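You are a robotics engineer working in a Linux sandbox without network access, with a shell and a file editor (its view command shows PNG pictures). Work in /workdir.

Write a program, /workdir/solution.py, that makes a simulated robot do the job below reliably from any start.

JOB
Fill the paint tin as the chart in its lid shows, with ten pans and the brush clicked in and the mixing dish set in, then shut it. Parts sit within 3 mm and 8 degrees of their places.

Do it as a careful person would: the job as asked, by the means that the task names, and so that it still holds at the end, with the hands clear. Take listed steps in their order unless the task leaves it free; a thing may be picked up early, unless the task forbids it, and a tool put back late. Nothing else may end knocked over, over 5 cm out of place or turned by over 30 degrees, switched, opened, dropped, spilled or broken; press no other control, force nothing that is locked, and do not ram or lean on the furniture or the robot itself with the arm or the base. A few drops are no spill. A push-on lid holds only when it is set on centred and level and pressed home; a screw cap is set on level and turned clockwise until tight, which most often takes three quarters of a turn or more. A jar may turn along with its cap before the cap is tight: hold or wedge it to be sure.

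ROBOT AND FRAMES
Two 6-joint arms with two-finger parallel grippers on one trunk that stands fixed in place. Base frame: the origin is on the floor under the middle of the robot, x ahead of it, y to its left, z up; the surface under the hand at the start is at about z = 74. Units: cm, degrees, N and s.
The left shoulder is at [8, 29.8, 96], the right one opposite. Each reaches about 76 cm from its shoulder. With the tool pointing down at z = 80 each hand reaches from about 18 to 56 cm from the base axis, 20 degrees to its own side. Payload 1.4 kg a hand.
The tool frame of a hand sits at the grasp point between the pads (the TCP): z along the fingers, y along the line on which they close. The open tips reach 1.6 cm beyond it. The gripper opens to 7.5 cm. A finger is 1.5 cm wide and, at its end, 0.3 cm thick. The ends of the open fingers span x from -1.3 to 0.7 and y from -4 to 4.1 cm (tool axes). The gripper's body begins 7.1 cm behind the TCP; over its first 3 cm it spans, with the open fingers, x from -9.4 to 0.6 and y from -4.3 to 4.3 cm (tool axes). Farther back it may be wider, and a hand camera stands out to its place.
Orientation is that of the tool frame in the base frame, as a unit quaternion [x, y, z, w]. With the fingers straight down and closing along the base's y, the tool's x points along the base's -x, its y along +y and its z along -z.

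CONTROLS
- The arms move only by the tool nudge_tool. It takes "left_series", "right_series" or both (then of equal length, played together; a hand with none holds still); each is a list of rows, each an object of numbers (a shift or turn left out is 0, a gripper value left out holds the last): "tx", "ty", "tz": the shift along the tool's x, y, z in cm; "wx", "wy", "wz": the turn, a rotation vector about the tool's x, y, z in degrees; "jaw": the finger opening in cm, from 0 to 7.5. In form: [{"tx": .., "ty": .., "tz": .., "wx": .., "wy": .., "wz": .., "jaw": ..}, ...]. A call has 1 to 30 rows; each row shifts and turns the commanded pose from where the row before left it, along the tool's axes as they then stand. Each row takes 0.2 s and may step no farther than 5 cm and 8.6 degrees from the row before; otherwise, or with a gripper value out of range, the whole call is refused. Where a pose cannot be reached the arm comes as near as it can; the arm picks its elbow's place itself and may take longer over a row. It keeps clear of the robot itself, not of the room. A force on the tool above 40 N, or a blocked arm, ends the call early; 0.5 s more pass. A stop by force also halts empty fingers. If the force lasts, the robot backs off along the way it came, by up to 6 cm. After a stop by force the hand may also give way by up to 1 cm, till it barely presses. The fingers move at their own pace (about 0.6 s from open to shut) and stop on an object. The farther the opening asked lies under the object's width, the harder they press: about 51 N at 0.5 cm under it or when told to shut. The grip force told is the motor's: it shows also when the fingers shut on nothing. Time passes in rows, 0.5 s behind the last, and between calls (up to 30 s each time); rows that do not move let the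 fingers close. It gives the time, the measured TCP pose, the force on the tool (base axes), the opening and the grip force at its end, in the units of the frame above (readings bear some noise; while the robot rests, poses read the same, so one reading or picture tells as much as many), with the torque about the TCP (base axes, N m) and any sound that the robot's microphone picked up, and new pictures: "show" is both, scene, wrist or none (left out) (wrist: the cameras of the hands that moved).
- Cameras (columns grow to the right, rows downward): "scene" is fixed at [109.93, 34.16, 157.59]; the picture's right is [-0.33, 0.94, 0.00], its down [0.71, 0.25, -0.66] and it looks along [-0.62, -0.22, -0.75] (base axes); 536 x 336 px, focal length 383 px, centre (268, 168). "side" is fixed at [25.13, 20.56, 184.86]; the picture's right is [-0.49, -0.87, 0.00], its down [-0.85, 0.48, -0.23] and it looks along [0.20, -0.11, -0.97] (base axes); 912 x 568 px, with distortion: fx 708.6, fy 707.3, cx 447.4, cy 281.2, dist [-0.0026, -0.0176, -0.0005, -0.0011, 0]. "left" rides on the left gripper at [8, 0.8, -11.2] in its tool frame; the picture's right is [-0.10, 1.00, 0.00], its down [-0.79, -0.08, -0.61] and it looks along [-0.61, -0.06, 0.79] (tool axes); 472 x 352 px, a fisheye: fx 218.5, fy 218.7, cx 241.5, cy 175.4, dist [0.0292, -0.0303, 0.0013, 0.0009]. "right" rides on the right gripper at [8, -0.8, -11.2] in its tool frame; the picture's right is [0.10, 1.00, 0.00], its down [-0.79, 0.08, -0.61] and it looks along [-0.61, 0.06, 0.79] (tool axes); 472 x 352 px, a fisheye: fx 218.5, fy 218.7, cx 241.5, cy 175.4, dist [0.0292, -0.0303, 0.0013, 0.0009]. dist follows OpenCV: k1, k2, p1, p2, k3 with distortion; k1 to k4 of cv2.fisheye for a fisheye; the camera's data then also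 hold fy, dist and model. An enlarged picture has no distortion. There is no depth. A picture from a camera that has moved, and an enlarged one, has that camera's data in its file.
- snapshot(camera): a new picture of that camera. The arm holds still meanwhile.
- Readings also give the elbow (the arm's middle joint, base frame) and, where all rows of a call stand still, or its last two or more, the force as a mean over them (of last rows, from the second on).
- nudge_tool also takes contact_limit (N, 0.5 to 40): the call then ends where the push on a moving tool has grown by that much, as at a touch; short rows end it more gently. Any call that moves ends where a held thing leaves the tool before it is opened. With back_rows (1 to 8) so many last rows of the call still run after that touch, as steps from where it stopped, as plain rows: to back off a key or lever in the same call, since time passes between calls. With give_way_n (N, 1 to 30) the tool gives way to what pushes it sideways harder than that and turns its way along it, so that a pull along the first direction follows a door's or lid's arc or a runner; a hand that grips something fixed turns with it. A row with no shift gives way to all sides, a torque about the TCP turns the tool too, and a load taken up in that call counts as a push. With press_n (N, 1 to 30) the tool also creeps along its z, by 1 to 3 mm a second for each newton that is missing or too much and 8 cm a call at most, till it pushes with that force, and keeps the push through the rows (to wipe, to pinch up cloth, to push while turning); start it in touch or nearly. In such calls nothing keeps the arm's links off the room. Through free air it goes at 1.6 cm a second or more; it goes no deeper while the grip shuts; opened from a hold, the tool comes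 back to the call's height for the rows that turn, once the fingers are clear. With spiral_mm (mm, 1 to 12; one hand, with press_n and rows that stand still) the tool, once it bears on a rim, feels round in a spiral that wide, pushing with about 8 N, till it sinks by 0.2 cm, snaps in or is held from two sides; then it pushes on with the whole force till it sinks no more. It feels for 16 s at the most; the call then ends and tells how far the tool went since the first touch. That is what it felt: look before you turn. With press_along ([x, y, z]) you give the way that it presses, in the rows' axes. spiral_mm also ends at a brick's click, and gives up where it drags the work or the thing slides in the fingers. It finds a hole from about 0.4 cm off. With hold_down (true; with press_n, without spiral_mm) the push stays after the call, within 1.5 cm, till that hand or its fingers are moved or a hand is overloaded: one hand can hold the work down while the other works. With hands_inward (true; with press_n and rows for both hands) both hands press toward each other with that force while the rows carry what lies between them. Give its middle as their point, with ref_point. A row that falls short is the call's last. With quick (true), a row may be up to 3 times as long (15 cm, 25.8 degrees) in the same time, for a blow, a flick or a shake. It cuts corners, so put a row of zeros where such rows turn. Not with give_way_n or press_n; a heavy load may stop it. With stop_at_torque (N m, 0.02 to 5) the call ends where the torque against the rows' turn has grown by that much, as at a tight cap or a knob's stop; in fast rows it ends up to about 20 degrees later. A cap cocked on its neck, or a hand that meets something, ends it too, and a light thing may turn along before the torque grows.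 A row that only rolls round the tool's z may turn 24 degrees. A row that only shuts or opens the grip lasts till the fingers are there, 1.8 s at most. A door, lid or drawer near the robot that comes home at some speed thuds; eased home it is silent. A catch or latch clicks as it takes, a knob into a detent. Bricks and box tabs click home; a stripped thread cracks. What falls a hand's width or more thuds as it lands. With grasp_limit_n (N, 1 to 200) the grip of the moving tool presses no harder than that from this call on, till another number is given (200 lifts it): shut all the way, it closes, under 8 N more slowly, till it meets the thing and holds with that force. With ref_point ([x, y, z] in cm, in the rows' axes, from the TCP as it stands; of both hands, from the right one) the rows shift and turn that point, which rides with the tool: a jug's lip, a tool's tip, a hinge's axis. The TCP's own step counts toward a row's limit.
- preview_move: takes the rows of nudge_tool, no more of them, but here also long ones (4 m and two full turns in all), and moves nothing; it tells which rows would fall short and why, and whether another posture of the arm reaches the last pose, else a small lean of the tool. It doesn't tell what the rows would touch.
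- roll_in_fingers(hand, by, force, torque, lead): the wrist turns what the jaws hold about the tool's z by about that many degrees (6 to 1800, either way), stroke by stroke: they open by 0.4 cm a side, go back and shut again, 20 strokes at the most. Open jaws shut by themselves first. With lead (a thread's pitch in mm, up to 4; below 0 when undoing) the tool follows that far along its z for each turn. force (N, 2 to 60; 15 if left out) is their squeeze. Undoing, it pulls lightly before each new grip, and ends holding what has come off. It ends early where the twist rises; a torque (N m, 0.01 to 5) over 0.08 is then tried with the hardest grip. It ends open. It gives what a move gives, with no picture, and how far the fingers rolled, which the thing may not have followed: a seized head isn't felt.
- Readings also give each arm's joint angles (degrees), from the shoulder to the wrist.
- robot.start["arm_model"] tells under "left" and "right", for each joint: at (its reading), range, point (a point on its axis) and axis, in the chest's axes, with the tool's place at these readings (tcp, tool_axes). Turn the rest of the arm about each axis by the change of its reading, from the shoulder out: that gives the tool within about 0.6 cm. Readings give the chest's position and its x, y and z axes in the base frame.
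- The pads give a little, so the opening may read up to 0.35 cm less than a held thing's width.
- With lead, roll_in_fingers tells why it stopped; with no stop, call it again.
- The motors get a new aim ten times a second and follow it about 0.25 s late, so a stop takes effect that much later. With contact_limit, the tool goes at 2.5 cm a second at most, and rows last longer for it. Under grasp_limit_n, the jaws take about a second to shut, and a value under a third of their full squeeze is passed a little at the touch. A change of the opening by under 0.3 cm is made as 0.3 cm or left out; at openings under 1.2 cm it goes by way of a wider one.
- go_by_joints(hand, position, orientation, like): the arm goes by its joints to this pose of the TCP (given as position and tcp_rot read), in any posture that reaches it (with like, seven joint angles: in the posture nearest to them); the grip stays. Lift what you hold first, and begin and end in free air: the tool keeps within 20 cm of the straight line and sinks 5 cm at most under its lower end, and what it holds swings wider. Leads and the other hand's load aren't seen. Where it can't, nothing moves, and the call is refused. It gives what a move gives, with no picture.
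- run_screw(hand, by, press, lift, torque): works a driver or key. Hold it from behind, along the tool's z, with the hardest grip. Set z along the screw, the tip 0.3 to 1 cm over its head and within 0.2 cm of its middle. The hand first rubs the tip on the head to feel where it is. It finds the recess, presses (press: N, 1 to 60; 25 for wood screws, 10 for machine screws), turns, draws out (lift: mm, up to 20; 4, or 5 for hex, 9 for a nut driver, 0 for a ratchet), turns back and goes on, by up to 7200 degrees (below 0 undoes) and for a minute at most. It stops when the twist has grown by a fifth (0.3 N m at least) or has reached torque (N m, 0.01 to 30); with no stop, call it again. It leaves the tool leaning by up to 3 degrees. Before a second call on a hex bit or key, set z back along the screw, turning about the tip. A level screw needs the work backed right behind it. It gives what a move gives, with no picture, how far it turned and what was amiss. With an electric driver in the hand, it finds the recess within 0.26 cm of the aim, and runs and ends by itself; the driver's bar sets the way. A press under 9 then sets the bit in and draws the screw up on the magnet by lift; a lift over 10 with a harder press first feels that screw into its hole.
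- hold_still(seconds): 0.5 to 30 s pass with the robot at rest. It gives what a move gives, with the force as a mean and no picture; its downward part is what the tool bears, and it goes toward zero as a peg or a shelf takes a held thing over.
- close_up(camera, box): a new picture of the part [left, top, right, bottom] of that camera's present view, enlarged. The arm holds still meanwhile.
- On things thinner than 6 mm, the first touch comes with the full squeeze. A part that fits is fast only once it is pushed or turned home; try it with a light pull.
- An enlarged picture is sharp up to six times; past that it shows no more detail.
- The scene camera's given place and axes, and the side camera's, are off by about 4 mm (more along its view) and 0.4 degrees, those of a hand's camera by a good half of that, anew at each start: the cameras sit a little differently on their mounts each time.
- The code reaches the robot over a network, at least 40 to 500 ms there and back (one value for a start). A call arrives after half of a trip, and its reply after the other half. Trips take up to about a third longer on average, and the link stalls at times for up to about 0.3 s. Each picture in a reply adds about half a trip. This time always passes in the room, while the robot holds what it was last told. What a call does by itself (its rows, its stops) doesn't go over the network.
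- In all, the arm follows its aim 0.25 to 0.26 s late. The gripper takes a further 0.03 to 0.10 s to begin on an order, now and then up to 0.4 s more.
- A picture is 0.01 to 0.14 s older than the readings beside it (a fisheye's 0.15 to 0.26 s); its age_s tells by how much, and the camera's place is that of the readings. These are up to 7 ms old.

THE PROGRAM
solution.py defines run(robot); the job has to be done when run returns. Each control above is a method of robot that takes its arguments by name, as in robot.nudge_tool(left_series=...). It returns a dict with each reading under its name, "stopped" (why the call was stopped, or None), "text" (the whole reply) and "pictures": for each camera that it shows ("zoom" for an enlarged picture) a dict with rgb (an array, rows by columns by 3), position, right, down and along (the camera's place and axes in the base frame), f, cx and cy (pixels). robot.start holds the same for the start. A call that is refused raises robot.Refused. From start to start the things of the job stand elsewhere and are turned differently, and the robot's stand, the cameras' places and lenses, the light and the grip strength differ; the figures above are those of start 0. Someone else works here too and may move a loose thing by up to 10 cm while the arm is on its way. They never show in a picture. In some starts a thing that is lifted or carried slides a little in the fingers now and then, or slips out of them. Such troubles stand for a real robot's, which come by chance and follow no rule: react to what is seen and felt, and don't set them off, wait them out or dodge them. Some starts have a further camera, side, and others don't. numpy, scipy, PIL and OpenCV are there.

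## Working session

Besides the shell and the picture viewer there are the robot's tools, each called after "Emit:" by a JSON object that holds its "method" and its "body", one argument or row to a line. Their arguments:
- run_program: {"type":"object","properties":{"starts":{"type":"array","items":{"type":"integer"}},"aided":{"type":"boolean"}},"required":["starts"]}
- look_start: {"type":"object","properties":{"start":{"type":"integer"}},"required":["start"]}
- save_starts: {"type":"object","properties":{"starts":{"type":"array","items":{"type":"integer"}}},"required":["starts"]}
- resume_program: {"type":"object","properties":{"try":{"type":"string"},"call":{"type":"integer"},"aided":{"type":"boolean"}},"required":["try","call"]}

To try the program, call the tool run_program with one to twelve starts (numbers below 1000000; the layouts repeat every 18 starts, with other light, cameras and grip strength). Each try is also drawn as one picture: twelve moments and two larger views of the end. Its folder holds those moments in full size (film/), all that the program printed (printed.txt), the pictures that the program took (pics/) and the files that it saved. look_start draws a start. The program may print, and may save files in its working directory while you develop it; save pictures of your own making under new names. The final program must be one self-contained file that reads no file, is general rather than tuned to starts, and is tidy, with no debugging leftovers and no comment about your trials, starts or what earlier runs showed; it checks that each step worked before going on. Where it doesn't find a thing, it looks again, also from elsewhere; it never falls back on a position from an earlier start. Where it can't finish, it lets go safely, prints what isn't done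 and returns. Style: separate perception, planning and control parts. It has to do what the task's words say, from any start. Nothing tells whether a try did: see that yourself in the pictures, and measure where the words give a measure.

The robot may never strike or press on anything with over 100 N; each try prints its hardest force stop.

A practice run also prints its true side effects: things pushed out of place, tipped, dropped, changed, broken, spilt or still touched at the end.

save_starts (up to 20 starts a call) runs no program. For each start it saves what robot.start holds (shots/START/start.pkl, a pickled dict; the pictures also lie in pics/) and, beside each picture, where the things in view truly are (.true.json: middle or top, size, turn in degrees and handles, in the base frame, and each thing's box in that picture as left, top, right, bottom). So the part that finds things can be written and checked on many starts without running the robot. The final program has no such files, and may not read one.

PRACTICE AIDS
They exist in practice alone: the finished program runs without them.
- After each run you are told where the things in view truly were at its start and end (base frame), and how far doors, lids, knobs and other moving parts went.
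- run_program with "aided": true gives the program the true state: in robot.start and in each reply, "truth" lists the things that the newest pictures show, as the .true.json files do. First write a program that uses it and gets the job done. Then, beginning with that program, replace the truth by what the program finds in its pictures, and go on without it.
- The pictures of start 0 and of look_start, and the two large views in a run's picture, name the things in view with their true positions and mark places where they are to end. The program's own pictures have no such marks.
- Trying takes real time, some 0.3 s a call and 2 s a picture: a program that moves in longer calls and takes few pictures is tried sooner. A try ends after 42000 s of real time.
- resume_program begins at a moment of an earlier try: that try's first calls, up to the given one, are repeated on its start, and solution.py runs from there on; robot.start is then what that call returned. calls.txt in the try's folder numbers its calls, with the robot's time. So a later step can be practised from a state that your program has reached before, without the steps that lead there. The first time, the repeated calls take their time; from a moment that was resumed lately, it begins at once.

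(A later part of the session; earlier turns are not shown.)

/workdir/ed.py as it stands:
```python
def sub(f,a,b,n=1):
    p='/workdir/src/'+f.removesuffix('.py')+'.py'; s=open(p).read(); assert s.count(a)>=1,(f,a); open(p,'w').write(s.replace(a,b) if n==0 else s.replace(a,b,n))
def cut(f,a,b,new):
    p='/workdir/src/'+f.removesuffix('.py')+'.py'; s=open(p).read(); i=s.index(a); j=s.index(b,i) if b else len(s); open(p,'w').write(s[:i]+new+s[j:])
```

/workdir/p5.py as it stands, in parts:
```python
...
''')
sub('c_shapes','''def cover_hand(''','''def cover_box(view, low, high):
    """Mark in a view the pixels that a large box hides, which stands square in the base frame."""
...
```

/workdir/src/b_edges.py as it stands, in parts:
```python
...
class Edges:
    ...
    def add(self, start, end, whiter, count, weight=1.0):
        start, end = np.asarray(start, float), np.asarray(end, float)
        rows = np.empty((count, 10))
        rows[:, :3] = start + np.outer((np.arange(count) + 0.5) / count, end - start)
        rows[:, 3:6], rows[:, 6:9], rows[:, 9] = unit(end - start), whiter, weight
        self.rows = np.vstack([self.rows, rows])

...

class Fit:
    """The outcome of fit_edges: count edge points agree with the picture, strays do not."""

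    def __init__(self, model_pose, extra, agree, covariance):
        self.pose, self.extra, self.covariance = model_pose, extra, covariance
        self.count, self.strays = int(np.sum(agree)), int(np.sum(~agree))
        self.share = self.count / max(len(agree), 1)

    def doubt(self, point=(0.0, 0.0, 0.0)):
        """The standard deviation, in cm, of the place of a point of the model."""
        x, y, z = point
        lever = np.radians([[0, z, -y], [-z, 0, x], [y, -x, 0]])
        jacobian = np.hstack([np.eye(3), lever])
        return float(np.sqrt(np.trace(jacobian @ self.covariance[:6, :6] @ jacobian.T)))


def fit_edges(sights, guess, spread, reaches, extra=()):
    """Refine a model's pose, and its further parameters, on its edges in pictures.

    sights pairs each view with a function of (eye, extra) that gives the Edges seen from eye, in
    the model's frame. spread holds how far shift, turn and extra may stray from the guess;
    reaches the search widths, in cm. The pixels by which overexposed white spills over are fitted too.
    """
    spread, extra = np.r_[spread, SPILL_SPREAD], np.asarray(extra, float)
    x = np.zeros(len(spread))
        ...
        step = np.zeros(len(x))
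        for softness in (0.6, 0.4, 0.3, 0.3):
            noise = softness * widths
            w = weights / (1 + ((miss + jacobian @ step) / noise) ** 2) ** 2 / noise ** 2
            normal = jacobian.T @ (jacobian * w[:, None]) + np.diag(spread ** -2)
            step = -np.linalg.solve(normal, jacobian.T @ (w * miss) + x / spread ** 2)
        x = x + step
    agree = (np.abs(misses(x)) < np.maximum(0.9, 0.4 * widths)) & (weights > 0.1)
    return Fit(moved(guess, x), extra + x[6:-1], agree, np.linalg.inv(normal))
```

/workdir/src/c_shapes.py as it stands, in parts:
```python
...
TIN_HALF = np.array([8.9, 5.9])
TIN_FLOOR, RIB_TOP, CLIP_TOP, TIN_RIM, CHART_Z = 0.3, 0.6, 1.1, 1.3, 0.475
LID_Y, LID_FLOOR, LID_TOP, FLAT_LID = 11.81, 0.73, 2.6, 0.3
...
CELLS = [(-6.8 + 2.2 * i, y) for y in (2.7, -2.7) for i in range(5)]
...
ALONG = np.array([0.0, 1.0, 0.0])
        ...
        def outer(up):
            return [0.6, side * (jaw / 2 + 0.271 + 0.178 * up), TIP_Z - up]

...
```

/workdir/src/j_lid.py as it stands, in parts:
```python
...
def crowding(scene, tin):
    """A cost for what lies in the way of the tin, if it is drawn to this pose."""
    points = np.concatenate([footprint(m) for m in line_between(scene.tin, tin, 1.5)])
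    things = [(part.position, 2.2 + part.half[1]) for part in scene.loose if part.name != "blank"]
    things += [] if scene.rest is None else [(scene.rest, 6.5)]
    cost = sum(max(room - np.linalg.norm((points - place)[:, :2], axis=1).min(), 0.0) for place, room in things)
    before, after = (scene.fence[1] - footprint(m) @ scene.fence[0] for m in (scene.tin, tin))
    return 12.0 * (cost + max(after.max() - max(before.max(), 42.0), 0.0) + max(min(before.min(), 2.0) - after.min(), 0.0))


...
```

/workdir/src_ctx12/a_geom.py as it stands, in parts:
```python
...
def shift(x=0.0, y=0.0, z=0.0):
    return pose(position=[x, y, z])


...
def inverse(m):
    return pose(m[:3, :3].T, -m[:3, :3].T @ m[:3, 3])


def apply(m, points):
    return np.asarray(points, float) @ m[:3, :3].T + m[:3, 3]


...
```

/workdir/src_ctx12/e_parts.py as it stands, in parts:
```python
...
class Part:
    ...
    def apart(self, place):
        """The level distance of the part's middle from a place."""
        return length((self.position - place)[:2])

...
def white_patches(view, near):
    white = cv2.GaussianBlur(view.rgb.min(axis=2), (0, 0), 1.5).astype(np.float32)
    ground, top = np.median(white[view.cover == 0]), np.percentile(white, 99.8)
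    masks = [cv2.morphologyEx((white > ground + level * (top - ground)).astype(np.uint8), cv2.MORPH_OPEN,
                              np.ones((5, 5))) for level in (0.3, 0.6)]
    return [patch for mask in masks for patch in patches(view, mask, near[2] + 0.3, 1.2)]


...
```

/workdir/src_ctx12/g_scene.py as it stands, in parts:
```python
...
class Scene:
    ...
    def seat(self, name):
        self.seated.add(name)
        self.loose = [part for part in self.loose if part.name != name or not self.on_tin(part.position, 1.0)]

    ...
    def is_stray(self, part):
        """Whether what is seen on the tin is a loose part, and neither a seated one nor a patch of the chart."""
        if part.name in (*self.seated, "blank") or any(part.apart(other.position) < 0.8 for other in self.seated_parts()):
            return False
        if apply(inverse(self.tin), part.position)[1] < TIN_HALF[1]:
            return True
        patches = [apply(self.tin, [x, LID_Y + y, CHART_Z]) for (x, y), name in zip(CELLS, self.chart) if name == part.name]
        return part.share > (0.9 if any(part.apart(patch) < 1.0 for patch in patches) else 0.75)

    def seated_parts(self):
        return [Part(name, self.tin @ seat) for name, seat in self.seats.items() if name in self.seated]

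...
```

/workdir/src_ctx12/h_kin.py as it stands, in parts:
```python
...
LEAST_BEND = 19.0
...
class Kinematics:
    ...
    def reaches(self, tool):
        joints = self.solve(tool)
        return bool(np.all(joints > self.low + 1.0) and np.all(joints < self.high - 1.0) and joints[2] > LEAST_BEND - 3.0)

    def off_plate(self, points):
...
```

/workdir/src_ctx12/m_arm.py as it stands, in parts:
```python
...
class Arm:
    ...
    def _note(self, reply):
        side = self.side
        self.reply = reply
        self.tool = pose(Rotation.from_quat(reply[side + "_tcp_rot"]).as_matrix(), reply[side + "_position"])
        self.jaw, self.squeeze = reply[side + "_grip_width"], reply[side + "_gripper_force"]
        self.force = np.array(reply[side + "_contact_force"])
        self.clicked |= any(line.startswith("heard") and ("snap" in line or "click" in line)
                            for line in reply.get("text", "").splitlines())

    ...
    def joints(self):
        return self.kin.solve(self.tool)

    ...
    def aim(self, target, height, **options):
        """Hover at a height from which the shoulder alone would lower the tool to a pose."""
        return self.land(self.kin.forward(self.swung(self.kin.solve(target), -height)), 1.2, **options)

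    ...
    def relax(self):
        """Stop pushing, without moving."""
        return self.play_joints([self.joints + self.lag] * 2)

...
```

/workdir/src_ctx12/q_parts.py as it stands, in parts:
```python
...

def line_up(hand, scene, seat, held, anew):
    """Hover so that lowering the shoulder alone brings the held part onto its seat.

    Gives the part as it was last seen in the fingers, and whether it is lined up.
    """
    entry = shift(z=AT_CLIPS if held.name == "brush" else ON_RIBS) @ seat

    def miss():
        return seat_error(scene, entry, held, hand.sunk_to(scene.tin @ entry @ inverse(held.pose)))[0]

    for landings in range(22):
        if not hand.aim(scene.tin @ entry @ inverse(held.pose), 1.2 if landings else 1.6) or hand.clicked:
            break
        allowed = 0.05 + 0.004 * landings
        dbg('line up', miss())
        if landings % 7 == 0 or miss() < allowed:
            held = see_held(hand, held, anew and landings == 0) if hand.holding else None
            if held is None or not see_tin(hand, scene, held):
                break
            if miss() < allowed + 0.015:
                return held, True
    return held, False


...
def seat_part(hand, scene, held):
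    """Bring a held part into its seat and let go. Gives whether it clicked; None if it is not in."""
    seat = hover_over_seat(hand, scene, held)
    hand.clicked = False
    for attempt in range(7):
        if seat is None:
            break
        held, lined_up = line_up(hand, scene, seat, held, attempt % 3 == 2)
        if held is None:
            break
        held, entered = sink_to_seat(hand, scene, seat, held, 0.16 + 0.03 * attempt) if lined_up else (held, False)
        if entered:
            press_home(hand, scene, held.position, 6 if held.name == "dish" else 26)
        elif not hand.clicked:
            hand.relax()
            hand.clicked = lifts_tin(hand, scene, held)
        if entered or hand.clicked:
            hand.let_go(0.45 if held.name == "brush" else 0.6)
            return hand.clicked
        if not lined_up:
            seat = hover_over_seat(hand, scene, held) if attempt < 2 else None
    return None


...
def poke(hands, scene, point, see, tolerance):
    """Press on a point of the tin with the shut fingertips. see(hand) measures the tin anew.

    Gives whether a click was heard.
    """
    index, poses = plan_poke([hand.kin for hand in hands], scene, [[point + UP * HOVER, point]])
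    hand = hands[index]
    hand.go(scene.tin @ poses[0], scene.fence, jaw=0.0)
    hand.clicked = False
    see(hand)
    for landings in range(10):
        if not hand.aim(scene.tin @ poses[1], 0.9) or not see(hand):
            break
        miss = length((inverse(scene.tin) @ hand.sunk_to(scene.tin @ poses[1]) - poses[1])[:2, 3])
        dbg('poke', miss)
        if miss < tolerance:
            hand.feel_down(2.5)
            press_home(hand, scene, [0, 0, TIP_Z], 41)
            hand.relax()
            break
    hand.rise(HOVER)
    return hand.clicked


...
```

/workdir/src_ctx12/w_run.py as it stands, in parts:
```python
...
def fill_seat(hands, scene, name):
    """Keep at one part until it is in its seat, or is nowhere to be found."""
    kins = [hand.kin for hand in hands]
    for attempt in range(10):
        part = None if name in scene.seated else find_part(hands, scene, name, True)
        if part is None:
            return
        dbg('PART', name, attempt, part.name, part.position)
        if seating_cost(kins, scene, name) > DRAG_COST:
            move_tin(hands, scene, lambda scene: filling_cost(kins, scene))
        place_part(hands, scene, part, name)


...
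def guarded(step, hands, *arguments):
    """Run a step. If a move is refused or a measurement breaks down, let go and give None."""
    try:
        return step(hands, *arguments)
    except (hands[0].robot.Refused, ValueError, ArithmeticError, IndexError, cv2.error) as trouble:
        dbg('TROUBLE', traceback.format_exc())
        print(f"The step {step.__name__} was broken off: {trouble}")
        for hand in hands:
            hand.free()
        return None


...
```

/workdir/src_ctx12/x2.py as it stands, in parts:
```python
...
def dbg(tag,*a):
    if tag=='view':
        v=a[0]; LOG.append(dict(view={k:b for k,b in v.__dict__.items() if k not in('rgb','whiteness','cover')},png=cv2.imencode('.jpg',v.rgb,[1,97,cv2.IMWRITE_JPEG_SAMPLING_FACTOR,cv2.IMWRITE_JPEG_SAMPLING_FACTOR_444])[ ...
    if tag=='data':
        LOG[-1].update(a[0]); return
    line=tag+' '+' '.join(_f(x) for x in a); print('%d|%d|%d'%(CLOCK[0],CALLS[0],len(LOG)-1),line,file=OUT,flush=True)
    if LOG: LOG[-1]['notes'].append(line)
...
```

```bash
cd /workdir && ls -ld --time-style=full-iso runs/049* runs/050* | awk '{print $7,$9}' && ls -l --time-style=full-iso runs/050_start14 | head -20 && python3 - <<'EOF'
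from ed import *
sub('q_parts','''def line_up(hand, scene, seat, held, anew):
    """Hover so that lowering the shoulder alone brings the held part onto its seat.
''','''def dodge_after(scene, seat, held, tool, dodge):
    """How far along its row to aim a pan beside its seat: the more, the oftener it lands on its neighbour."""
    x, _, z = apply(inverse(scene.tin) @ tool, held.position) - seat[:3, 3]
    return np.clip(dodge - 0.07 * np.sign(x), -0.2, 0.2) if held.name in scene.chart and z > 0.85 else dodge / 2


def line_up(hand, scene, seat, held, anew):
    """Hover so that lowering the shoulder alone brings the held part onto a seat.
''')
sub('q_parts','''    hand.clicked = False
    for attempt in range(7):
        if seat is None:
            break
        held, lined_up = line_up(hand, scene, seat, held, attempt % 3 == 2)
''','''    hand.clicked, dodge = False, 0.0
    for attempt in range(7):
        if seat is None:
            break
        held, lined_up = line_up(hand, scene, shift(x=dodge) @ seat, held, attempt % 3 == 2)
''')
sub('q_parts','''        elif not hand.clicked:
            hand.relax()
''','''        elif not hand.clicked:
            dodge = dodge_after(scene, seat, held, hand.tool, dodge) if lined_up else dodge
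            dbg('dodge', dodge)
            hand.relax()
''')
EOF
sed -n '/^def seat_part/,/^def is_seated/p' src/q_parts.py; grep -n "^def shift" -A4 src/a_geom.py; python3 build.py src/x2.py; grep -n "PART purple 0" -B3 runs/050_start26/dbg.txt; sed -n 340,345p runs/050_start26/calls.txt | cut -c1-150
```

```text
13:17:46.148271158 runs/049_start12
13:33:17.316310433 runs/049_start13
14:24:18.456439547 runs/050_start14
14:22:12.544434236 runs/050_start16
14:41:37.540483374 runs/050_start26
14:24:16.636439470 runs/050_start35
total 24528
-rw-r--r-- 1 agent agent    19519 1970-01-01 00:00:00.000000000 +0000 calls.txt
-rw-r--r-- 1 agent agent    28619 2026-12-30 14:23:44.144438100 +0000 dbg.txt
drwxr-xr-x 2 agent agent     4096 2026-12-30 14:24:18.384439544 +0000 film
-rw-r--r-- 1 agent agent  1887928 1970-01-01 00:00:00.000000000 +0000 film.png
-rw-r--r-- 1 agent agent 23010692 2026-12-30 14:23:46.792438211 +0000 log.pkl
drwxr-xr-x 2 agent agent    20480 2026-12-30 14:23:43.932176928 +0000 pics
-rw-r--r-- 1 agent agent       28 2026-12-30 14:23:46.777193043 +0000 printed.txt
-rw-r--r-- 1 agent agent   129715 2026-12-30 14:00:30.568060507 +0000 solution.py
def seat_part(hand, scene, held):
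    """Bring a held part into its seat and let go. Gives whether it clicked; None if it is not in."""
    seat = hover_over_seat(hand, scene, held)
    hand.clicked, dodge = False, 0.0
    for attempt in range(7):
        if seat is None:
            break
        held, lined_up = line_up(hand, scene, shift(x=dodge) @ seat, held, attempt % 3 == 2)
        if held is None:
            break
        held, entered = sink_to_seat(hand, scene, seat, held, 0.16 + 0.03 * attempt) if lined_up else (held, False)
        if entered:
            press_home(hand, scene, held.position, 6 if held.name == "dish" else 26)
        elif not hand.clicked:
            dodge = dodge_after(scene, seat, held, hand.tool, dodge) if lined_up else dodge
            dbg('dodge', dodge)
            hand.relax()
            hand.clicked = lifts_tin(hand, scene, held)
        if entered or hand.clicked:
            hand.let_go(0.45 if held.name == "brush" else 0.6)
            return hand.clicked
        if not lined_up:
            seat = hover_over_seat(hand, scene, held) if attempt < 2 else None
    return None


def is_seated(hand, scene, name):
29:def shift(x=0.0, y=0.0, z=0.0):
30-    return pose(position=[x, y, z])
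31-
32-
33-def turn(vector):
197-511|340|115 heard: snap 
198-511|340|115 press 21 [-5.2  0.7 22. ] True
199-514|342|115 DONE pink True True
200:514|342|115 PART purple 0 purple [52.51 43.16 75.77]
340 511.2 s nudge_tool
341 512.5 s nudge_tool
342 514.3 s nudge_tool
343 518.0 s nudge_tool
344 519.0 s go_by_joints
345 519.2 s close_up
```

```bash
cd /workdir && cat src/a_geom.py src/e_parts.py
```

```text
import collections
import copy
import functools
import itertools

import cv2
import numpy as np
from scipy import ndimage
from scipy.optimize import linear_sum_assignment
from scipy.spatial.transform import Rotation

# =============================================================================
# Geometry: poses are 4x4 matrices in cm, angles are in degrees
# =============================================================================

UP = np.array([0.0, 0.0, 1.0])
GAMMA = 1.6


def pose(rotation=None, position=None):
    m = np.eye(4)
    if rotation is not None:
        m[:3, :3] = rotation
    if position is not None:
        m[:3, 3] = position
    return m


def shift(x=0.0, y=0.0, z=0.0):
    return pose(position=[x, y, z])


def turn(vector):
    """Rotation matrix of a rotation vector."""
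    return cv2.Rodrigues(np.radians(np.asarray(vector, float)))[0]


def spin(x=0.0, y=0.0, z=0.0):
    return pose(turn([x, y, z]))


def turn_vector(rotation):
    return Rotation.from_matrix(rotation[:3, :3]).as_rotvec(degrees=True)


def inverse(m):
    return pose(m[:3, :3].T, -m[:3, :3].T @ m[:3, 3])


def apply(m, points):
    return np.asarray(points, float) @ m[:3, :3].T + m[:3, 3]


def carried(poses, points):
    """Points as each of many poses carries them."""
    return points @ np.swapaxes(poses[..., :3, :3], -1, -2) + poses[..., None, :3, 3]


def moved(m, step):
    """The pose after a small step (shift, turn) along its own axes."""
    return m @ pose(turn(step[3:6]), step[:3])


def step_between(a, b):
    """The step (shift, turn) along the axes of a that leads to b."""
    d = inverse(a) @ b
    return np.r_[d[:3, 3], turn_vector(d)]


def unit(v):
    v = np.asarray(v, float)
    return v / np.maximum(np.linalg.norm(v, axis=-1, keepdims=True), 1e-12)


def length(v):
    return float(np.linalg.norm(v))


def wrap(angle, period=360.0):
    return (angle + period / 2) % period - period / 2


def heading(v):
    return float(np.degrees(np.arctan2(v[1], v[0])))


def levelled(m):
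    """The pose with its z turned upright."""
    return pose(turn([0, 0, heading(m[:3, 0])]), m[:3, 3])


def angle_between(a, b):
    return float(np.degrees(np.arccos(np.clip(unit(a) @ unit(b), -1, 1))))


class View:
    """A picture together with its camera's place and lens."""

    def __init__(self, picture):
        self.rgb = np.asarray(picture["rgb"])
        axes = np.column_stack([picture["right"], picture["down"], picture["along"]])
        u, _, vt = np.linalg.svd(axes)
        self.pose = pose(u @ vt, picture["position"])
        self.focal = np.array([picture["f"], picture.get("fy", picture["f"])], float)
        self.centre = np.array([picture["cx"], picture["cy"]], float) - 0.5
        self.fisheye = picture.get("model") == "fisheye"
        self.dist = np.asarray(picture["dist"], float) if "dist" in picture else None
        self.size = np.array(self.rgb.shape[1::-1])
        self.whiteness = (self.rgb.min(axis=2).astype(np.float32) / 255) ** GAMMA
        self.cover = np.zeros(self.rgb.shape[:2], np.uint8)

    @property
    def position(self):
        return self.pose[:3, 3]

    def project(self, points):
        """Pixels of points given in the base frame."""
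        p = (np.asarray(points, float) - self.pose[:3, 3]) @ self.pose[:3, :3]
        if self.fisheye:
            r = np.maximum(np.hypot(p[..., 0], p[..., 1]), 1e-9)
            theta = np.arctan2(r, p[..., 2])
            t2, k = np.minimum(theta, 1.35) ** 2, self.dist
            bent = theta * (1 + t2 * (k[0] + t2 * (k[1] + t2 * (k[2] + t2 * k[3]))))
            flat = p[..., :2] * (bent / r)[..., None]
        else:
            flat = p[..., :2] / np.maximum(p[..., 2:], 1e-3)
            if self.dist is not None:
                k1, k2, p1, p2, k3 = self.dist
                x, y = flat[..., 0], flat[..., 1]
                r2 = np.minimum(x * x + y * y, 1.5)
                gain = 1 + r2 * (k1 + r2 * (k2 + r2 * k3))
                flat = np.stack([x * gain + 2 * p1 * x * y + p2 * (r2 + 2 * x * x),
                                 y * gain + p1 * (r2 + 2 * y * y) + 2 * p2 * x * y], -1)
        return flat * self.focal + self.centre

    def rays(self, pixels):
        """Unit directions in the base frame through the given pixels."""
        pixels = np.asarray(pixels, float)
        flat = ((pixels - self.centre) / self.focal).reshape(-1, 2)
        if self.fisheye:
            bent = np.maximum(np.linalg.norm(flat, axis=1), 1e-9)
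            theta, k = bent.copy(), self.dist
            for _ in range(8):
                t2 = np.minimum(theta, 1.35) ** 2
                theta = bent / (1 + t2 * (k[0] + t2 * (k[1] + t2 * (k[2] + t2 * k[3]))))
            local = np.column_stack([flat * (np.sin(theta) / bent)[:, None], np.cos(theta)])
        else:
            if self.dist is not None:
                flat = cv2.undistortPoints(flat[:, None], np.eye(3), self.dist)[:, 0]
            local = unit(np.column_stack([flat, np.ones(len(flat))]))
        return (local @ self.pose[:3, :3].T).reshape(pixels.shape[:-1] + (3,))

    def scale_at(self, point):
        """Pixels per cm round a point."""
        ray = unit(point - self.position)
        across = unit(np.cross(ray, self.pose[:3, 1]))
        pixels = self.project(point + 0.01 * np.array([0 * ray, across, np.cross(ray, across)]))
        return float(np.sqrt(abs(np.linalg.det(pixels[1:] - pixels[0]))) / 0.01)

    def in_channel(self, image):
        """The same view, with another measure (0 to 1) in place of whiteness."""
        other = copy.copy(self)
        other.whiteness = np.clip(image, 0, 1).astype(np.float32)
        return other

    def uncovered(self):
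        """The same view, with nothing marked as hidden."""
        other = copy.copy(self)
        other.cover = np.zeros_like(self.cover)
        return other

    def onto_plane(self, pixels, plane):
        """Where the rays through the pixels meet the xy plane of a pose."""
        rays = self.rays(pixels)
        normal = plane[:3, 2]
        reach = (plane[:3, 3] - self.position) @ normal / (rays @ normal)
        return self.position + rays * reach[..., None]

    def shows(self, pixels, margin=2.0):
        inside = np.all((pixels >= margin) & (pixels <= self.size - 1 - margin), axis=-1)
        if self.fisheye:
            inside &= np.linalg.norm(pixels - self.centre, axis=-1) < 1.0 * self.focal[0]
        return inside

    @staticmethod
    def sample(image, pixels):
        """Interpolated values of a one-channel image at the given pixels."""
        at = np.moveaxis(np.asarray(pixels, float), -1, 0)[::-1]
        return ndimage.map_coordinates(image, at, np.float32, 1, "nearest")

    def colours(self, pixels):
        return np.stack([self.sample(self.rgb[..., c], pixels) for c in range(3)], -1)

    def burnt(self, pixels):
        """How surely, from 0 to 1, the given pixels are overexposed."""
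        return np.clip((self.colours(pixels).min(-1) - 238.0) / 12.0, 0.0, 1.0)

    def covered(self, pixels):
        """Which pixels are marked as hidden by the hand or by what it holds."""
        return self.sample(self.cover, pixels) > 0

    def in_sight(self, points):
        pixels = self.project(points)
        ahead = (np.asarray(points) - self.position) @ self.pose[:3, 2] > 0
        return ahead & self.shows(pixels) & ~self.covered(pixels)

    def plan_view(self, plane, x_range, y_range, cell):
        """The xy plane of a pose redrawn to scale (columns: x, rows: y), and where it is seen."""
        xs = np.arange(x_range[0], x_range[1], cell)
        ys = np.arange(y_range[0], y_range[1], cell)
        grid = np.stack([*np.meshgrid(xs, ys), np.zeros((len(ys), len(xs)))], -1)
        pixels = self.project(apply(plane, grid)).astype(np.float32)
        image = cv2.remap(self.rgb, pixels[..., 0], pixels[..., 1], cv2.INTER_LINEAR)
        return image, self.shows(pixels) & ~self.covered(pixels)

# =============================================================================
# Perception: finding the parts and telling their colours
# =============================================================================

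# Each paint's colour as a share of the white beside it.
PAINTS = {"yellow": (1.0, 0.85, 0.14), "orange": (1.0, 0.55, 0.14), "red": (0.86, 0.12, 0.17),
          "pink": (0.98, 0.46, 0.73), "purple": (0.5, 0.23, 0.71), "blue": (0.18, 0.36, 0.8),
          "teal": (0.08, 0.69, 0.72), "green": (0.26, 0.66, 0.15), "brown": (0.54, 0.3, 0.12),
          "black": (0.13, 0.13, 0.14), "grey": (0.62, 0.65, 0.68), "white": (1.0, 1.0, 0.98)}
GLARES = np.linspace(0.0, 0.75, 16)[:, None] ** 2
GAINS = np.linspace(-1.2, 0.6, 61)


class Part:
    """A part as last seen. A pan whose paint is not in sight has the name "blank"."""

    def __init__(self, name, part_pose, share=1.0, half=None):
        self.name, self.pose, self.share = name, part_pose, share
        self.half = {"dish": DISH_HALF, "brush": BRUSH_HALF}.get(name, PAN_HALF) if half is None else half

    @property
    def position(self):
        return self.pose[:3, 3]

    @property
    def corners(self):
        return apply(self.pose, box_corners(self.half))

    @property
    def upright(self):
        return self.pose[2, 2] > 0.62

    def at(self, part_pose):
        return Part(self.name, part_pose, self.share, self.half)

    def slid(self, eye, rise):
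        """The part, moved along the line of sight from an eye until it is higher by so much."""
        ray = self.position - eye
        return self.at(pose(position=ray * rise / ray[2]) @ self.pose)

    def apart(self, place):
        """The level distance of the part's middle from a place."""
        return length((self.position - place)[:2])

    def distance(self, points):
        """How far points are from the part's box."""
        outside = np.abs(apply(inverse(self.pose), points)) - self.half
        return np.linalg.norm(np.maximum(outside, 0.0), axis=-1)


def colour_costs(colour, white):
    """How badly each paint explains a colour beside a white, allowing for shade, glare and overexposure."""
    excess = np.interp(white.min(), (238.0, 252.0), (0.0, 1.0))
    costs = []
    for paint in PAINTS.values():
        options = np.sqrt((1.0 - GLARES) * np.square(paint) + GLARES)[:, None] * np.exp(GAINS)[:, None]
        misses = np.linalg.norm(np.minimum(options, 255.0 / white) - colour / white, axis=-1)
        shades = np.where(GAINS < 0.0, GAINS / 0.2, np.maximum(GAINS - 0.25 * excess, 0.0) / 0.1)
        costs.append(np.min((misses / 0.06) ** 2 + shades ** 2 + 2.5 * np.log1p(GLARES / 0.08)))
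    return np.array(costs)


def face_points(half_x, half_y, z):
    x, y = np.meshgrid(np.linspace(-half_x, half_x, 5), np.linspace(-half_y, half_y, 7))
    return np.column_stack([x.ravel(), y.ravel(), np.full(x.size, z)])


def lighter_half(colours):
    return np.maximum(colours[np.argsort(colours.sum(1))[len(colours) // 2:]].mean(0), 1.0)


def paint_name(view, pan):
    """The name of the paint in a pan at this pose."""
    paint = np.median(view.colours(view.project(apply(pan, face_points(0.55, 1.1, 0.47)))), 0)
    rim = np.concatenate([np.linspace(a, b, 8) for a, b, _ in rectangle_sides([0, 0, 0.5], 0.9, 1.45, 0.2)])
    white = lighter_half(view.colours(view.project(apply(pan, rim))))
    return list(PAINTS)[int(np.argmin(colour_costs(paint, white)))]


def chart_costs(view, fit):
    """For each of CELLS, how badly each paint explains its patch in the lid; None if out of sight."""
    costs = []
    for x, y in CELLS:
        patch = fit.pose @ lid_frame(fit.extra[0]) @ shift(x, LID_Y + y, CHART_Z)
        inside = apply(patch, face_points(0.55, 1.2, 0.0))
        beside = np.concatenate([apply(patch, face_points(0.6, 0.05, 0.0) + [0, end, 0]) for end in (-2.0, 2.0)])
        seen = view.in_sight(inside), view.in_sight(beside)
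        if min(seen[0].mean(), seen[1].mean()) < 0.4:
            costs.append(None)
            continue
        colours, whites = (view.colours(view.project(points[keep])) for points, keep in zip((inside, beside), seen))
        costs.append(colour_costs(np.median(colours, 0), lighter_half(whites)))
    return costs


def read_chart(view, fit):
    """The paint that the chart shows for each of CELLS; None if that is unclear."""
    costs = chart_costs(view, fit)
    if fit.share < 0.85 or fit.count < 270 or any(cost is None for cost in costs):
        return None
    cells, paints = linear_sum_assignment(costs)
    return [list(PAINTS)[i] for i in paints] if np.array(costs)[cells, paints].max() < 18 else None


def shows_chart(view, fit, chart):
    """Whether most patches in sight have the colours that they should have at this fit."""
    if chart is None:
        return True
    agree = [list(PAINTS)[int(cost.argmin())] == name
             for name, cost in zip(chart, chart_costs(view, fit)) if cost is not None]
    return sum(agree) >= 0.5 * len(agree)


def paint_outlines(view, scale):
    """Corners of four-sided patches, as large as a pan's paint, that a white rim encloses."""
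    white = cv2.GaussianBlur(view.rgb.min(axis=2), (0, 0), 0.7).astype(np.float32)
    size = int(0.8 * scale) | 1
    white /= cv2.blur(cv2.dilate(white, np.ones((size, size))), (size, size)) + 1.0
    rgb = cv2.GaussianBlur(view.rgb, (0, 0), 0.7).astype(np.float32)
    greyness = rgb.min(axis=2) / (rgb.max(axis=2) + 15.0)
    masks = [white < level for level in (0.35, 0.45, 0.55, 0.65, 0.73, 0.8, 0.87)]
    masks += [greyness < level for level in (0.35, 0.5, 0.65)]
    found = []
    for mask in masks:
        for contour in cv2.findContours(mask.astype(np.uint8), cv2.RETR_LIST, cv2.CHAIN_APPROX_SIMPLE)[0]:
            area = -cv2.contourArea(contour, oriented=True)
            if not 0.6 < area / scale ** 2 < 9.0:
                continue
            hull = cv2.convexHull(contour)
            if area < 0.88 * cv2.contourArea(hull) or len(hull) < 4:
                continue
            corners = cv2.approxPolyN(hull, 4).reshape(-1, 2).astype(np.float32)
            if (area > 0.88 * cv2.contourArea(corners) and view.shows(corners).all()
                    and all(length(corners.mean(0) - c.mean(0)) > 0.1 * scale for c in found)):
                found.append(corners)
    return found


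def poses_from_outline(view, corners):
    """The poses of a pan that put its paint's corners at these pixels."""
    rays = view.rays(corners)
    ahead = unit(rays.mean(0))
    across = unit(np.cross(view.pose[:3, 1], ahead))
    camera = pose(np.column_stack([across, np.cross(ahead, across), ahead]), view.position)
    rays = rays @ camera[:3, :3]
    flat = rays[:, :2] / rays[:, 2:]
    if cv2.contourArea(flat.astype(np.float32), oriented=True) > 0:
        flat = flat[::-1]
    model = np.array([[1, 1, 0], [-1, 1, 0], [-1, -1, 0], [1, -1, 0]]) * np.r_[PAINT_HALF, 0]
    poses = []
    for first in (0, 1):
        _, turns, shifts, _ = cv2.solvePnPGeneric(model, np.roll(flat, first, 0), np.eye(3), None,
                                                  flags=cv2.SOLVEPNP_IPPE)
        poses += [camera @ pose(cv2.Rodrigues(r)[0], t.ravel()) @ shift(z=-PAN_HALF[2])
                  for r, t in zip(turns, shifts) if np.isfinite(r).all()]
    return poses


def fit_block(view, model, guess, reaches=(0.15, 0.1, 0.06, 0.04, 0.03)):
    return fit_edges([(view, model)], guess, [1, 1, 1, 15, 15, 15], reaches)


def at_height(view, part_pose, height):
    """Whether a part's distance suits a part that lies at about this height."""
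    return abs(part_pose[2, 3] - height) < 1.0 + 0.09 * length(part_pose[:3, 3] - view.position)


def find_pans(view, near):
    """The pans whose paint shows in an enlarged picture of the surroundings of a point."""
    parts = []
    for corners in paint_outlines(view, view.scale_at(near)):
        guesses = [guess for guess in poses_from_outline(view, corners)
                   if abs(guess[2, 3] - near[2]) < 0.25 * length(near - view.position)]
        guesses += [pose(position=0.08 * (view.position - guess[:3, 3])) @ guess for guess in guesses]
        fits = [fit_block(view, pan_edges, guess) for guess in guesses]
        parts += [Part(paint_name(view, fit.pose), fit.pose, fit.share + 0.1 * (fit.pose[2, 2] - 1))
                  for fit in fits if fit.count > 60 and at_height(view, fit.pose, near[2])]
    return best_apart([part for part in parts if part.share > 0.55])


def best_apart(parts):
    """Of parts that claim the same place, the ones that fit best."""
    kept = []
    for part in sorted(parts, key=lambda part: -part.share):
        if all(part.apart(other.position) > (4.0 if part.name == other.name != "blank" else 1.4) for other in kept):
            kept.append(part)
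    return kept


def patches(view, mask, height, least):
    """Middle, yaw of the short side and sizes of the patches of a mask, laid on a level plane."""
    found = []
    for contour in cv2.findContours(mask.astype(np.uint8), cv2.RETR_EXTERNAL, cv2.CHAIN_APPROX_SIMPLE)[0]:
        points = view.onto_plane(contour[:, 0], shift(z=height))[:, :2].astype(np.float32)
        if len(points) > 3 and cv2.contourArea(points) > least:
            middle, (a, b), yaw = cv2.minAreaRect(points)
            found.append((np.r_[middle, height], yaw if a < b else yaw + 90, min(a, b), max(a, b)))
    return found


def white_patches(view, near):
    white = cv2.GaussianBlur(view.rgb.min(axis=2), (0, 0), 1.5).astype(np.float32)
    ground, top = np.median(white[view.cover == 0]), np.percentile(white, 99.8)
    masks = [cv2.morphologyEx((white > ground + level * (top - ground)).astype(np.uint8), cv2.MORPH_OPEN,
                              np.ones((5, 5))) for level in (0.3, 0.6)]
    return [patch for mask in masks for patch in patches(view, mask, near[2] + 0.3, 1.2)]


COARSE = (0.7, 0.5, 0.35, 0.2, 0.1, 0.06, 0.04)


def dish_sights(view, dish):
    """The view for the dish's border, and with its light tones spread out for the wells that show."""
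    top = np.percentile(view.sample(view.whiteness, view.project(apply(dish, face_points(1.3, 4.0, 0.55)))), 85)
    light = view.in_channel((view.whiteness / max(top, 0.05) - 0.55) / 0.5)
    shown = view.burnt(view.project(apply(dish, WELL_EDGES.points))) < 0.7
    return [(view, dish_edges), (light, lambda eye, _: WELL_EDGES.only(shown))]


def fit_dish(view, guess, spread=(1, 1, 1, 5, 5, 10), reaches=COARSE):
    border = fit_edges([(view, dish_edges)], guess, spread, reaches[:-2])
    return fit_edges(dish_sights(view, border.pose), border.pose, spread, (0.2, 0.12, 0.08, 0.05))


def find_dish(view, near):
    """The dish, as a list of one or none."""
    fits = [fit_dish(view, pose(turn([0, 0, yaw]), middle - 0.3 * UP))
            for middle, yaw, short, long in white_patches(view, near) if 7.0 < long < 11.0 and 2.0 < short < 5.5]
    return best_apart([Part("dish", fit.pose, fit.share) for fit in fits
                       if fit.share > 0.6 and fit.count > 62 and at_height(view, fit.pose, near[2])])[:1]


LIES = [spin(x=180), spin(y=90), spin(y=-90), spin(x=90), spin(x=-90)]


def find_toppled(view, near, known):
    """Pans that lie on a side or face down, among the white patches of a picture."""
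    parts = []
    for middle, yaw, short, long in white_patches(view, near):
        if long > 5.0 or any(part.distance(middle) < 0.7 for part in known):
            continue
        for lie, angle in itertools.product(LIES, (0, 90)):
            guess = pose(turn([0, 0, yaw + angle]), middle - 0.3 * UP) @ lie
            facing = unit(apply(inverse(guess), view.position))[2] > 0.2
            fit = fit_edges([(view, pan_edges if facing else pan_outline)], guess,
                            [0.7, 0.7, 0.7, 6, 6, 6], COARSE[1:])
            if fit.share > 0.7 and fit.count > 25 and at_height(view, fit.pose, near[2]):
                parts.append(Part(paint_name(view, fit.pose) if facing else "blank", fit.pose, fit.share))
    return best_apart(parts)


def brush_sights(view):
    """The view measured by the handle's red, the ferrule's gold and the hair's brown, each with its edges."""
    r, g, b = np.moveaxis(view.rgb.astype(np.float32), 2, 0)
    red = (r - 2.2 * g + 0.8 * np.minimum(b, g)) / (r + 20) / 0.6
    gold = (g - 0.5 * r - 0.8 * b) / (g + 30) / 0.25 + 0.3
    brown = 1.0 - b / (np.percentile(b, 85) + 10.0)
    return [(view.in_channel(red), handle_edges), (view.in_channel(gold), ferrule_edges),
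            (view.in_channel(gold).uncovered(), ferrule_ends), (view.in_channel(brown), hair_edges)]


def fit_brush(sights, guess, spread, reaches):
    return fit_edges(sights, guess, [*np.multiply(spread, [1, 1, 1, 1, 0.001, 1]), 0.05, 0.05], reaches, [0.0, 0.0])


def shows_ferrule(sights, brush):
    """Whether the handle's red gives way to gold where this pose of the brush has its ferrule."""
    red, gold = sights[0][0], sights[1][0]
    points = np.concatenate([apply(brush, np.outer(np.linspace(2.1, 3.2, 8), ALONG) + [x, 0, 0]) for x in (-0.2, 0, 0.2)])
    pixels = red.project(points)[red.in_sight(points)]
    return (len(pixels) > 7 and np.median(red.sample(red.whiteness, pixels)) < 0.4
            and np.percentile(gold.sample(gold.whiteness, pixels), 65) > 0.5)


def find_brush(view, near):
    """The brush, as a list of one or none."""
    sights = brush_sights(view)
    size = int(0.35 * view.scale_at(near)) | 1
    red = cv2.morphologyEx((sights[0][0].whiteness > 0.5).astype(np.uint8), cv2.MORPH_CLOSE, np.ones((size, size)))
    parts = []
    for middle, yaw, short, long in patches(view, red, near[2] + 0.4, 1.5):
        if 2.2 * short < long < 10.0 and short < 1.8:
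            for flip, back in itertools.product((0, 180), (1.85 - long / 2, long / 2 - 5.2)):
                guess = pose(turn([0, 0, yaw + flip]), middle) @ shift(y=-back)
                fit = fit_brush(sights, guess, [1.5, 1.5, 1.5, 3, 3, 8], (1.2, 0.9) + COARSE)
                if fit.share > 0.6 and shows_ferrule(sights, fit.pose) and at_height(view, fit.pose, near[2] + 0.4):
                    parts.append(Part("brush", fit.pose, fit.share))
    return sorted(parts, key=lambda part: -part.share)[:1]


def find_parts(view, near):
    """All the parts in an enlarged picture of the surroundings of a point."""
    parts = find_dish(view, near) + find_brush(view, near)
    parts += [pan for pan in find_pans(view, near) if all(part.distance(pan.position) > 0.3 for part in parts)]
    return parts + find_toppled(view, near, parts)


def find_spots(view):
    """Places on the table where something small stands out from its ground, the plainest first."""
    cell, span = 0.3, 45.0
    plane = shift(*view.position[:2], LYING_Z)
    image, seen = view.plan_view(plane, (-span, span), (-span, span), cell)
    lab = cv2.cvtColor(image, cv2.COLOR_RGB2LAB)
    ground = cv2.medianBlur(lab, 27).astype(np.float32)
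    change = lab - ground
    change[..., 0] *= np.where(change[..., 0] > 0, 0.6, 0.3)
    strength = cv2.GaussianBlur(np.linalg.norm(change, axis=2), (0, 0), 1.5)
    grain = cv2.medianBlur(np.minimum(10 * strength, 255).astype(np.uint8), 35) / 10
    strength *= cv2.erode(seen.astype(np.uint8), np.ones((5, 5))) / (1.5 + grain)
    peaks = (strength == cv2.dilate(strength, np.ones((13, 13)))) & (strength > 1.5)
    rows, columns = np.nonzero(peaks)
    order = np.argsort(-strength[peaks])
    places = np.column_stack([columns * cell - span, rows * cell - span, 0 * rows])[order]
    return list(zip(apply(plane, places), strength[peaks][order]))


def clutter(view, part):
    """How sharply the ground's colour changes round a part's place. Soft shadows count for little."""
    x, y, _ = part.half + [1.8, 1.3, 0.0]
    image, seen = view.plan_view(part.pose, (-x, x), (-y, y), 0.15)
    tones = np.log(cv2.medianBlur(image, 5) + np.float32(20.0))
    change = cv2.morphologyEx(tones, cv2.MORPH_GRADIENT, np.ones((3, 3))).max(axis=2)
    inner = cv2.erode(seen.astype(np.uint8), np.ones((7, 7))) > 0
    return float(change[inner].max()) if inner.mean() > 0.25 else np.inf
```

```bash
cd /workdir && cat > lint.py <<'EOF'
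import ast,re,glob,builtins,collections
s=''.join(open(f).read().rstrip('\n')+'\n\n\n' for f in sorted(glob.glob('/workdir/src/[a-w]_*.py')))
s=''.join(l for l in s.splitlines(True) if not l.lstrip().startswith('dbg('))
t=ast.parse(s)
loads=collections.Counter(n.id for n in ast.walk(t) if isinstance(n,ast.Name) and isinstance(n.ctx,ast.Load))
attrs=collections.Counter(n.attr for n in ast.walk(t) if isinstance(n,ast.Attribute) and isinstance(n.ctx,ast.Load))
top=set()
for n in t.body:
    if isinstance(n,(ast.FunctionDef,ast.ClassDef)): names=[n.name]
    elif isinstance(n,ast.Assign): names=[x.id for tg in n.targets for x in ast.walk(tg) if isinstance(x,ast.Name)]
    elif isinstance(n,(ast.Import,ast.ImportFrom)): names=[(a.asname or a.name) for a in n.names]
    else: names=[]
    for x in names:
        if x in top: print('twice',x)
        top.add(x)
        if not loads[x] and x!='run': print('unused',x)
    if isinstance(n,ast.ClassDef):
        for m in n.body:
            if isinstance(m,ast.FunctionDef) and not m.name.startswith('__') and not attrs[m.name]: print('unused method',n.name,m.name)
for n in ast.walk(t):
    if isinstance(n,ast.Attribute) and isinstance(n.ctx,ast.Store) and not attrs[n.attr]: print('attr never read',n.attr)
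def check(f,outer):
    st={n.id for n in ast.walk(f) if isinstance(n,ast.Name) and isinstance(n.ctx,ast.Store)}
    args={a.arg for n in ast.walk(f) if isinstance(n,ast.arguments) for a in n.args+n.kwonlyargs+[x for x in (n.vararg,n.kwarg) if x]}
    inner={n.name for n in ast.walk(f) if isinstance(n,ast.FunctionDef)}|{n.name for n in ast.walk(f) if isinstance(n,ast.ExceptHandler)}
    ld={n.id for n in ast.walk(f) if isinstance(n,ast.Name) and isinstance(n.ctx,ast.Load)}
    for x in (st|args)-ld-{'_','self'}: print('unused local',f.name,x)
    for x in ld-st-args-inner-top-set(dir(builtins)): print('UNDEFINED',f.name,x)
for n in t.body:
    for f in ([n] if isinstance(n,ast.FunctionDef) else [m for m in n.body if isinstance(m,ast.FunctionDef)] if isinstance(n,ast.ClassDef) else []): check(f,top)
for i,l in enumerate(s.splitlines(),1):
    if len(l)>120: print('long',len(l),l.strip()[:100])
print(len(s.splitlines()),'lines')
EOF
python3 lint.py
```

```text
unused method Fit doubt
unused RIB_TOP
unused CLIP_TOP
attr never read force
unused local label_edges eye
unused local paint_edges extra
unused local pan_outline extra
unused local pan_edges extra
unused local near_paint_edges extra
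unused local far_rim_edges extra
unused local dish_edges extra
unused local ferrule_ends extra
unused local hair_edges extra
unused local dish_sights eye
unused local find_toppled short
unused local poke landings
unused local fill_seat attempt
long 122 points = np.concatenate([apply(brush, np.outer(np.linspace(2.1, 3.2, 8), ALONG) + [x, 0, 0]) for x i
long 122 if part.name in (*self.seated, "blank") or any(part.apart(other.position) < 0.8 for other in self.se
long 124 patches = [apply(self.tin, [x, LID_Y + y, CHART_Z]) for (x, y), name in zip(CELLS, self.chart) if na
long 122 return bool(np.all(joints > self.low + 1.0) and np.all(joints < self.high - 1.0) and joints[2] > LEA
long 123 return 12.0 * (cost + max(after.max() - max(before.max(), 42.0), 0.0) + max(min(before.min(), 2.0) -
2738 lines
```

```bash
cd /workdir && python3 - <<'EOF'
from ed import *
cut('b_edges','class Fit:','def fit_edges','''class Fit:
    """The outcome of fit_edges: count edge points agree with the picture, strays do not."""

    def __init__(self, model_pose, extra, agree):
        self.pose, self.extra = model_pose, extra
        self.count, self.strays = int(np.sum(agree)), int(np.sum(~agree))
        self.share = self.count / max(len(agree), 1)


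''')
sub('b_edges','agree, np.linalg.inv(normal))','agree)')
sub('c_shapes','TIN_FLOOR, RIB_TOP, CLIP_TOP, TIN_RIM, CHART_Z = 0.3, 0.6, 1.1, 1.3, 0.475','TIN_FLOOR, TIN_RIM, CHART_Z = 0.3, 1.3, 0.475')
sub('m_arm','''        self.force = np.array(reply[side + "_contact_force"])
''','')
open('src/x2.py','a').write('\nArm.force=property(lambda s:np.array(s.reply[s.side+"_contact_force"]))\n')
cut('a_geom','            if self.dist is not None:\n                k1','        return flat * self.focal','')
sub('a_geom','''            if self.dist is not None:
                flat = cv2.undistortPoints(flat[:, None], np.eye(3), self.dist)[:, 0]
''','')
sub('a_geom','''np.asarray(picture["dist"], float) if "dist" in picture else None''','''np.asarray(picture["dist"], float) if self.fisheye else None''')
sub('a_geom','''"""A picture together with its camera's place and lens."""''','''"""A hand camera's picture, whole (a fisheye's) or enlarged, together with its place and lens."""''')
sub('a_geom','< 1.0 * self.focal[0]','< self.focal[0]')
sub('e_parts','''    points = np.concatenate([apply(brush, np.outer(np.linspace(2.1, 3.2, 8), ALONG) + [x, 0, 0]) for x in (-0.2, 0, 0.2)])
''','''    points = apply(brush, [[x, y, 0.0] for x in (-0.2, 0.0, 0.2) for y in np.linspace(2.1, 3.2, 8)])
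''')
sub('e_parts','for middle, yaw, short, long in white_patches(view, near):\n        if long > 5.0','for middle, yaw, _, long in white_patches(view, near):\n        if long > 5.0')
sub('g_scene','''        if part.name in (*self.seated, "blank") or any(part.apart(other.position) < 0.8 for other in self.seated_parts()):
''','''        if (part.name in (*self.seated, "blank")
                or any(part.apart(other.position) < 0.8 for other in self.seated_parts())):
''')
sub('g_scene','''        patches = [apply(self.tin, [x, LID_Y + y, CHART_Z]) for (x, y), name in zip(CELLS, self.chart) if name == part.name]
        return part.share > (0.9 if any(part.apart(patch) < 1.0 for patch in patches) else 0.75)
''','''        on_patch = any(name == part.name and part.apart(apply(self.tin, [x, LID_Y + y, CHART_Z])) < 1.0
                       for (x, y), name in zip(CELLS, self.chart))
        return part.share > (0.9 if on_patch else 0.75)
''')
sub('h_kin','''        return bool(np.all(joints > self.low + 1.0) and np.all(joints < self.high - 1.0) and joints[2] > LEAST_BEND - 3.0)
''','''        return np.minimum(joints - self.low, self.high - joints).min() > 1.0 and joints[2] > LEAST_BEND - 3.0
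''')
sub('j_lid','''    return 12.0 * (cost + max(after.max() - max(before.max(), 42.0), 0.0) + max(min(before.min(), 2.0) - after.min(), 0.0))
''','''    cost += max(after.max() - max(before.max(), 42.0), 0.0) + max(min(before.min(), 2.0) - after.min(), 0.0)
    return 12.0 * cost
''')
sub('q_parts','''    for landings in range(10):
        if not hand.aim(scene.tin @ poses[1]''','''    for _ in range(10):
        if not hand.aim(scene.tin @ poses[1]''')
sub('w_run','for attempt in range(10):','for _ in range(10):')
sub('w_run',"dbg('PART', name, attempt,","dbg('PART', name, _,")
sub('w_run','except (hands[0].robot.Refused, ValueError, ArithmeticError, IndexError, cv2.error) as trouble:','except Exception as trouble:')
sub('a_geom','import collections\n','''"""Fill a paint tin as the chart in its lid shows, and shut it.

The hand cameras find the tin, read its chart and find the parts. Each pan, the dish and the brush
is then taken, measured in the fingers, lined up with its seat and pressed in. Last, the lid is stood
up by its wall, tipped over and pressed until its catch clicks.

The file holds, in this order: geometry, perception, planning, control and the job.
"""

import collections
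''')
EOF
python3 lint.py | grep -v "unused local"; sed -n '/def project/,/def scale_at/p' src/a_geom.py; python3 build.py src/x2.py; python3 t75.py 49_12 | cut -c1-200
```

```text
2733 lines
    def project(self, points):
        """Pixels of points given in the base frame."""
        p = (np.asarray(points, float) - self.pose[:3, 3]) @ self.pose[:3, :3]
        if self.fisheye:
            r = np.maximum(np.hypot(p[..., 0], p[..., 1]), 1e-9)
            theta = np.arctan2(r, p[..., 2])
            t2, k = np.minimum(theta, 1.35) ** 2, self.dist
            bent = theta * (1 + t2 * (k[0] + t2 * (k[1] + t2 * (k[2] + t2 * k[3]))))
            flat = p[..., :2] * (bent / r)[..., None]
        else:
            flat = p[..., :2] / np.maximum(p[..., 2:], 1e-3)
        return flat * self.focal + self.centre

    def rays(self, pixels):
        """Unit directions in the base frame through the given pixels."""
        pixels = np.asarray(pixels, float)
        flat = ((pixels - self.centre) / self.focal).reshape(-1, 2)
        if self.fisheye:
            bent = np.maximum(np.linalg.norm(flat, axis=1), 1e-9)
            theta, k = bent.copy(), self.dist
            for _ in range(8):
                t2 = np.minimum(theta, 1.35) ** 2
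                theta = bent / (1 + t2 * (k[0] + t2 * (k[1] + t2 * (k[2] + t2 * k[3]))))
            local = np.column_stack([flat * (np.sin(theta) / bent)[:, None], np.cos(theta)])
        else:
            local = unit(np.column_stack([flat, np.ones(len(flat))]))
        return (local @ self.pose[:3, :3].T).reshape(pixels.shape[:-1] + (3,))

    def scale_at(self, point):
49_12 89 7 s
 old [-0.    0.06  0.2   0.27  0.45  0.52  0.83] 
 new [0.03 0.14 0.23 0.28 0.44 0.51 0.61] 
 share [0.79 0.9  0.96 0.97 1.   1.   1.  ] [0.87 0.95 0.99 1.   1.   1.   1.  ]
 agree dxy [0.   0.   0.   0.   0.   0.11 0.15] dz [-0.12 -0.02 -0.   -0.    0.    0.07  0.13]
 outliers []
```

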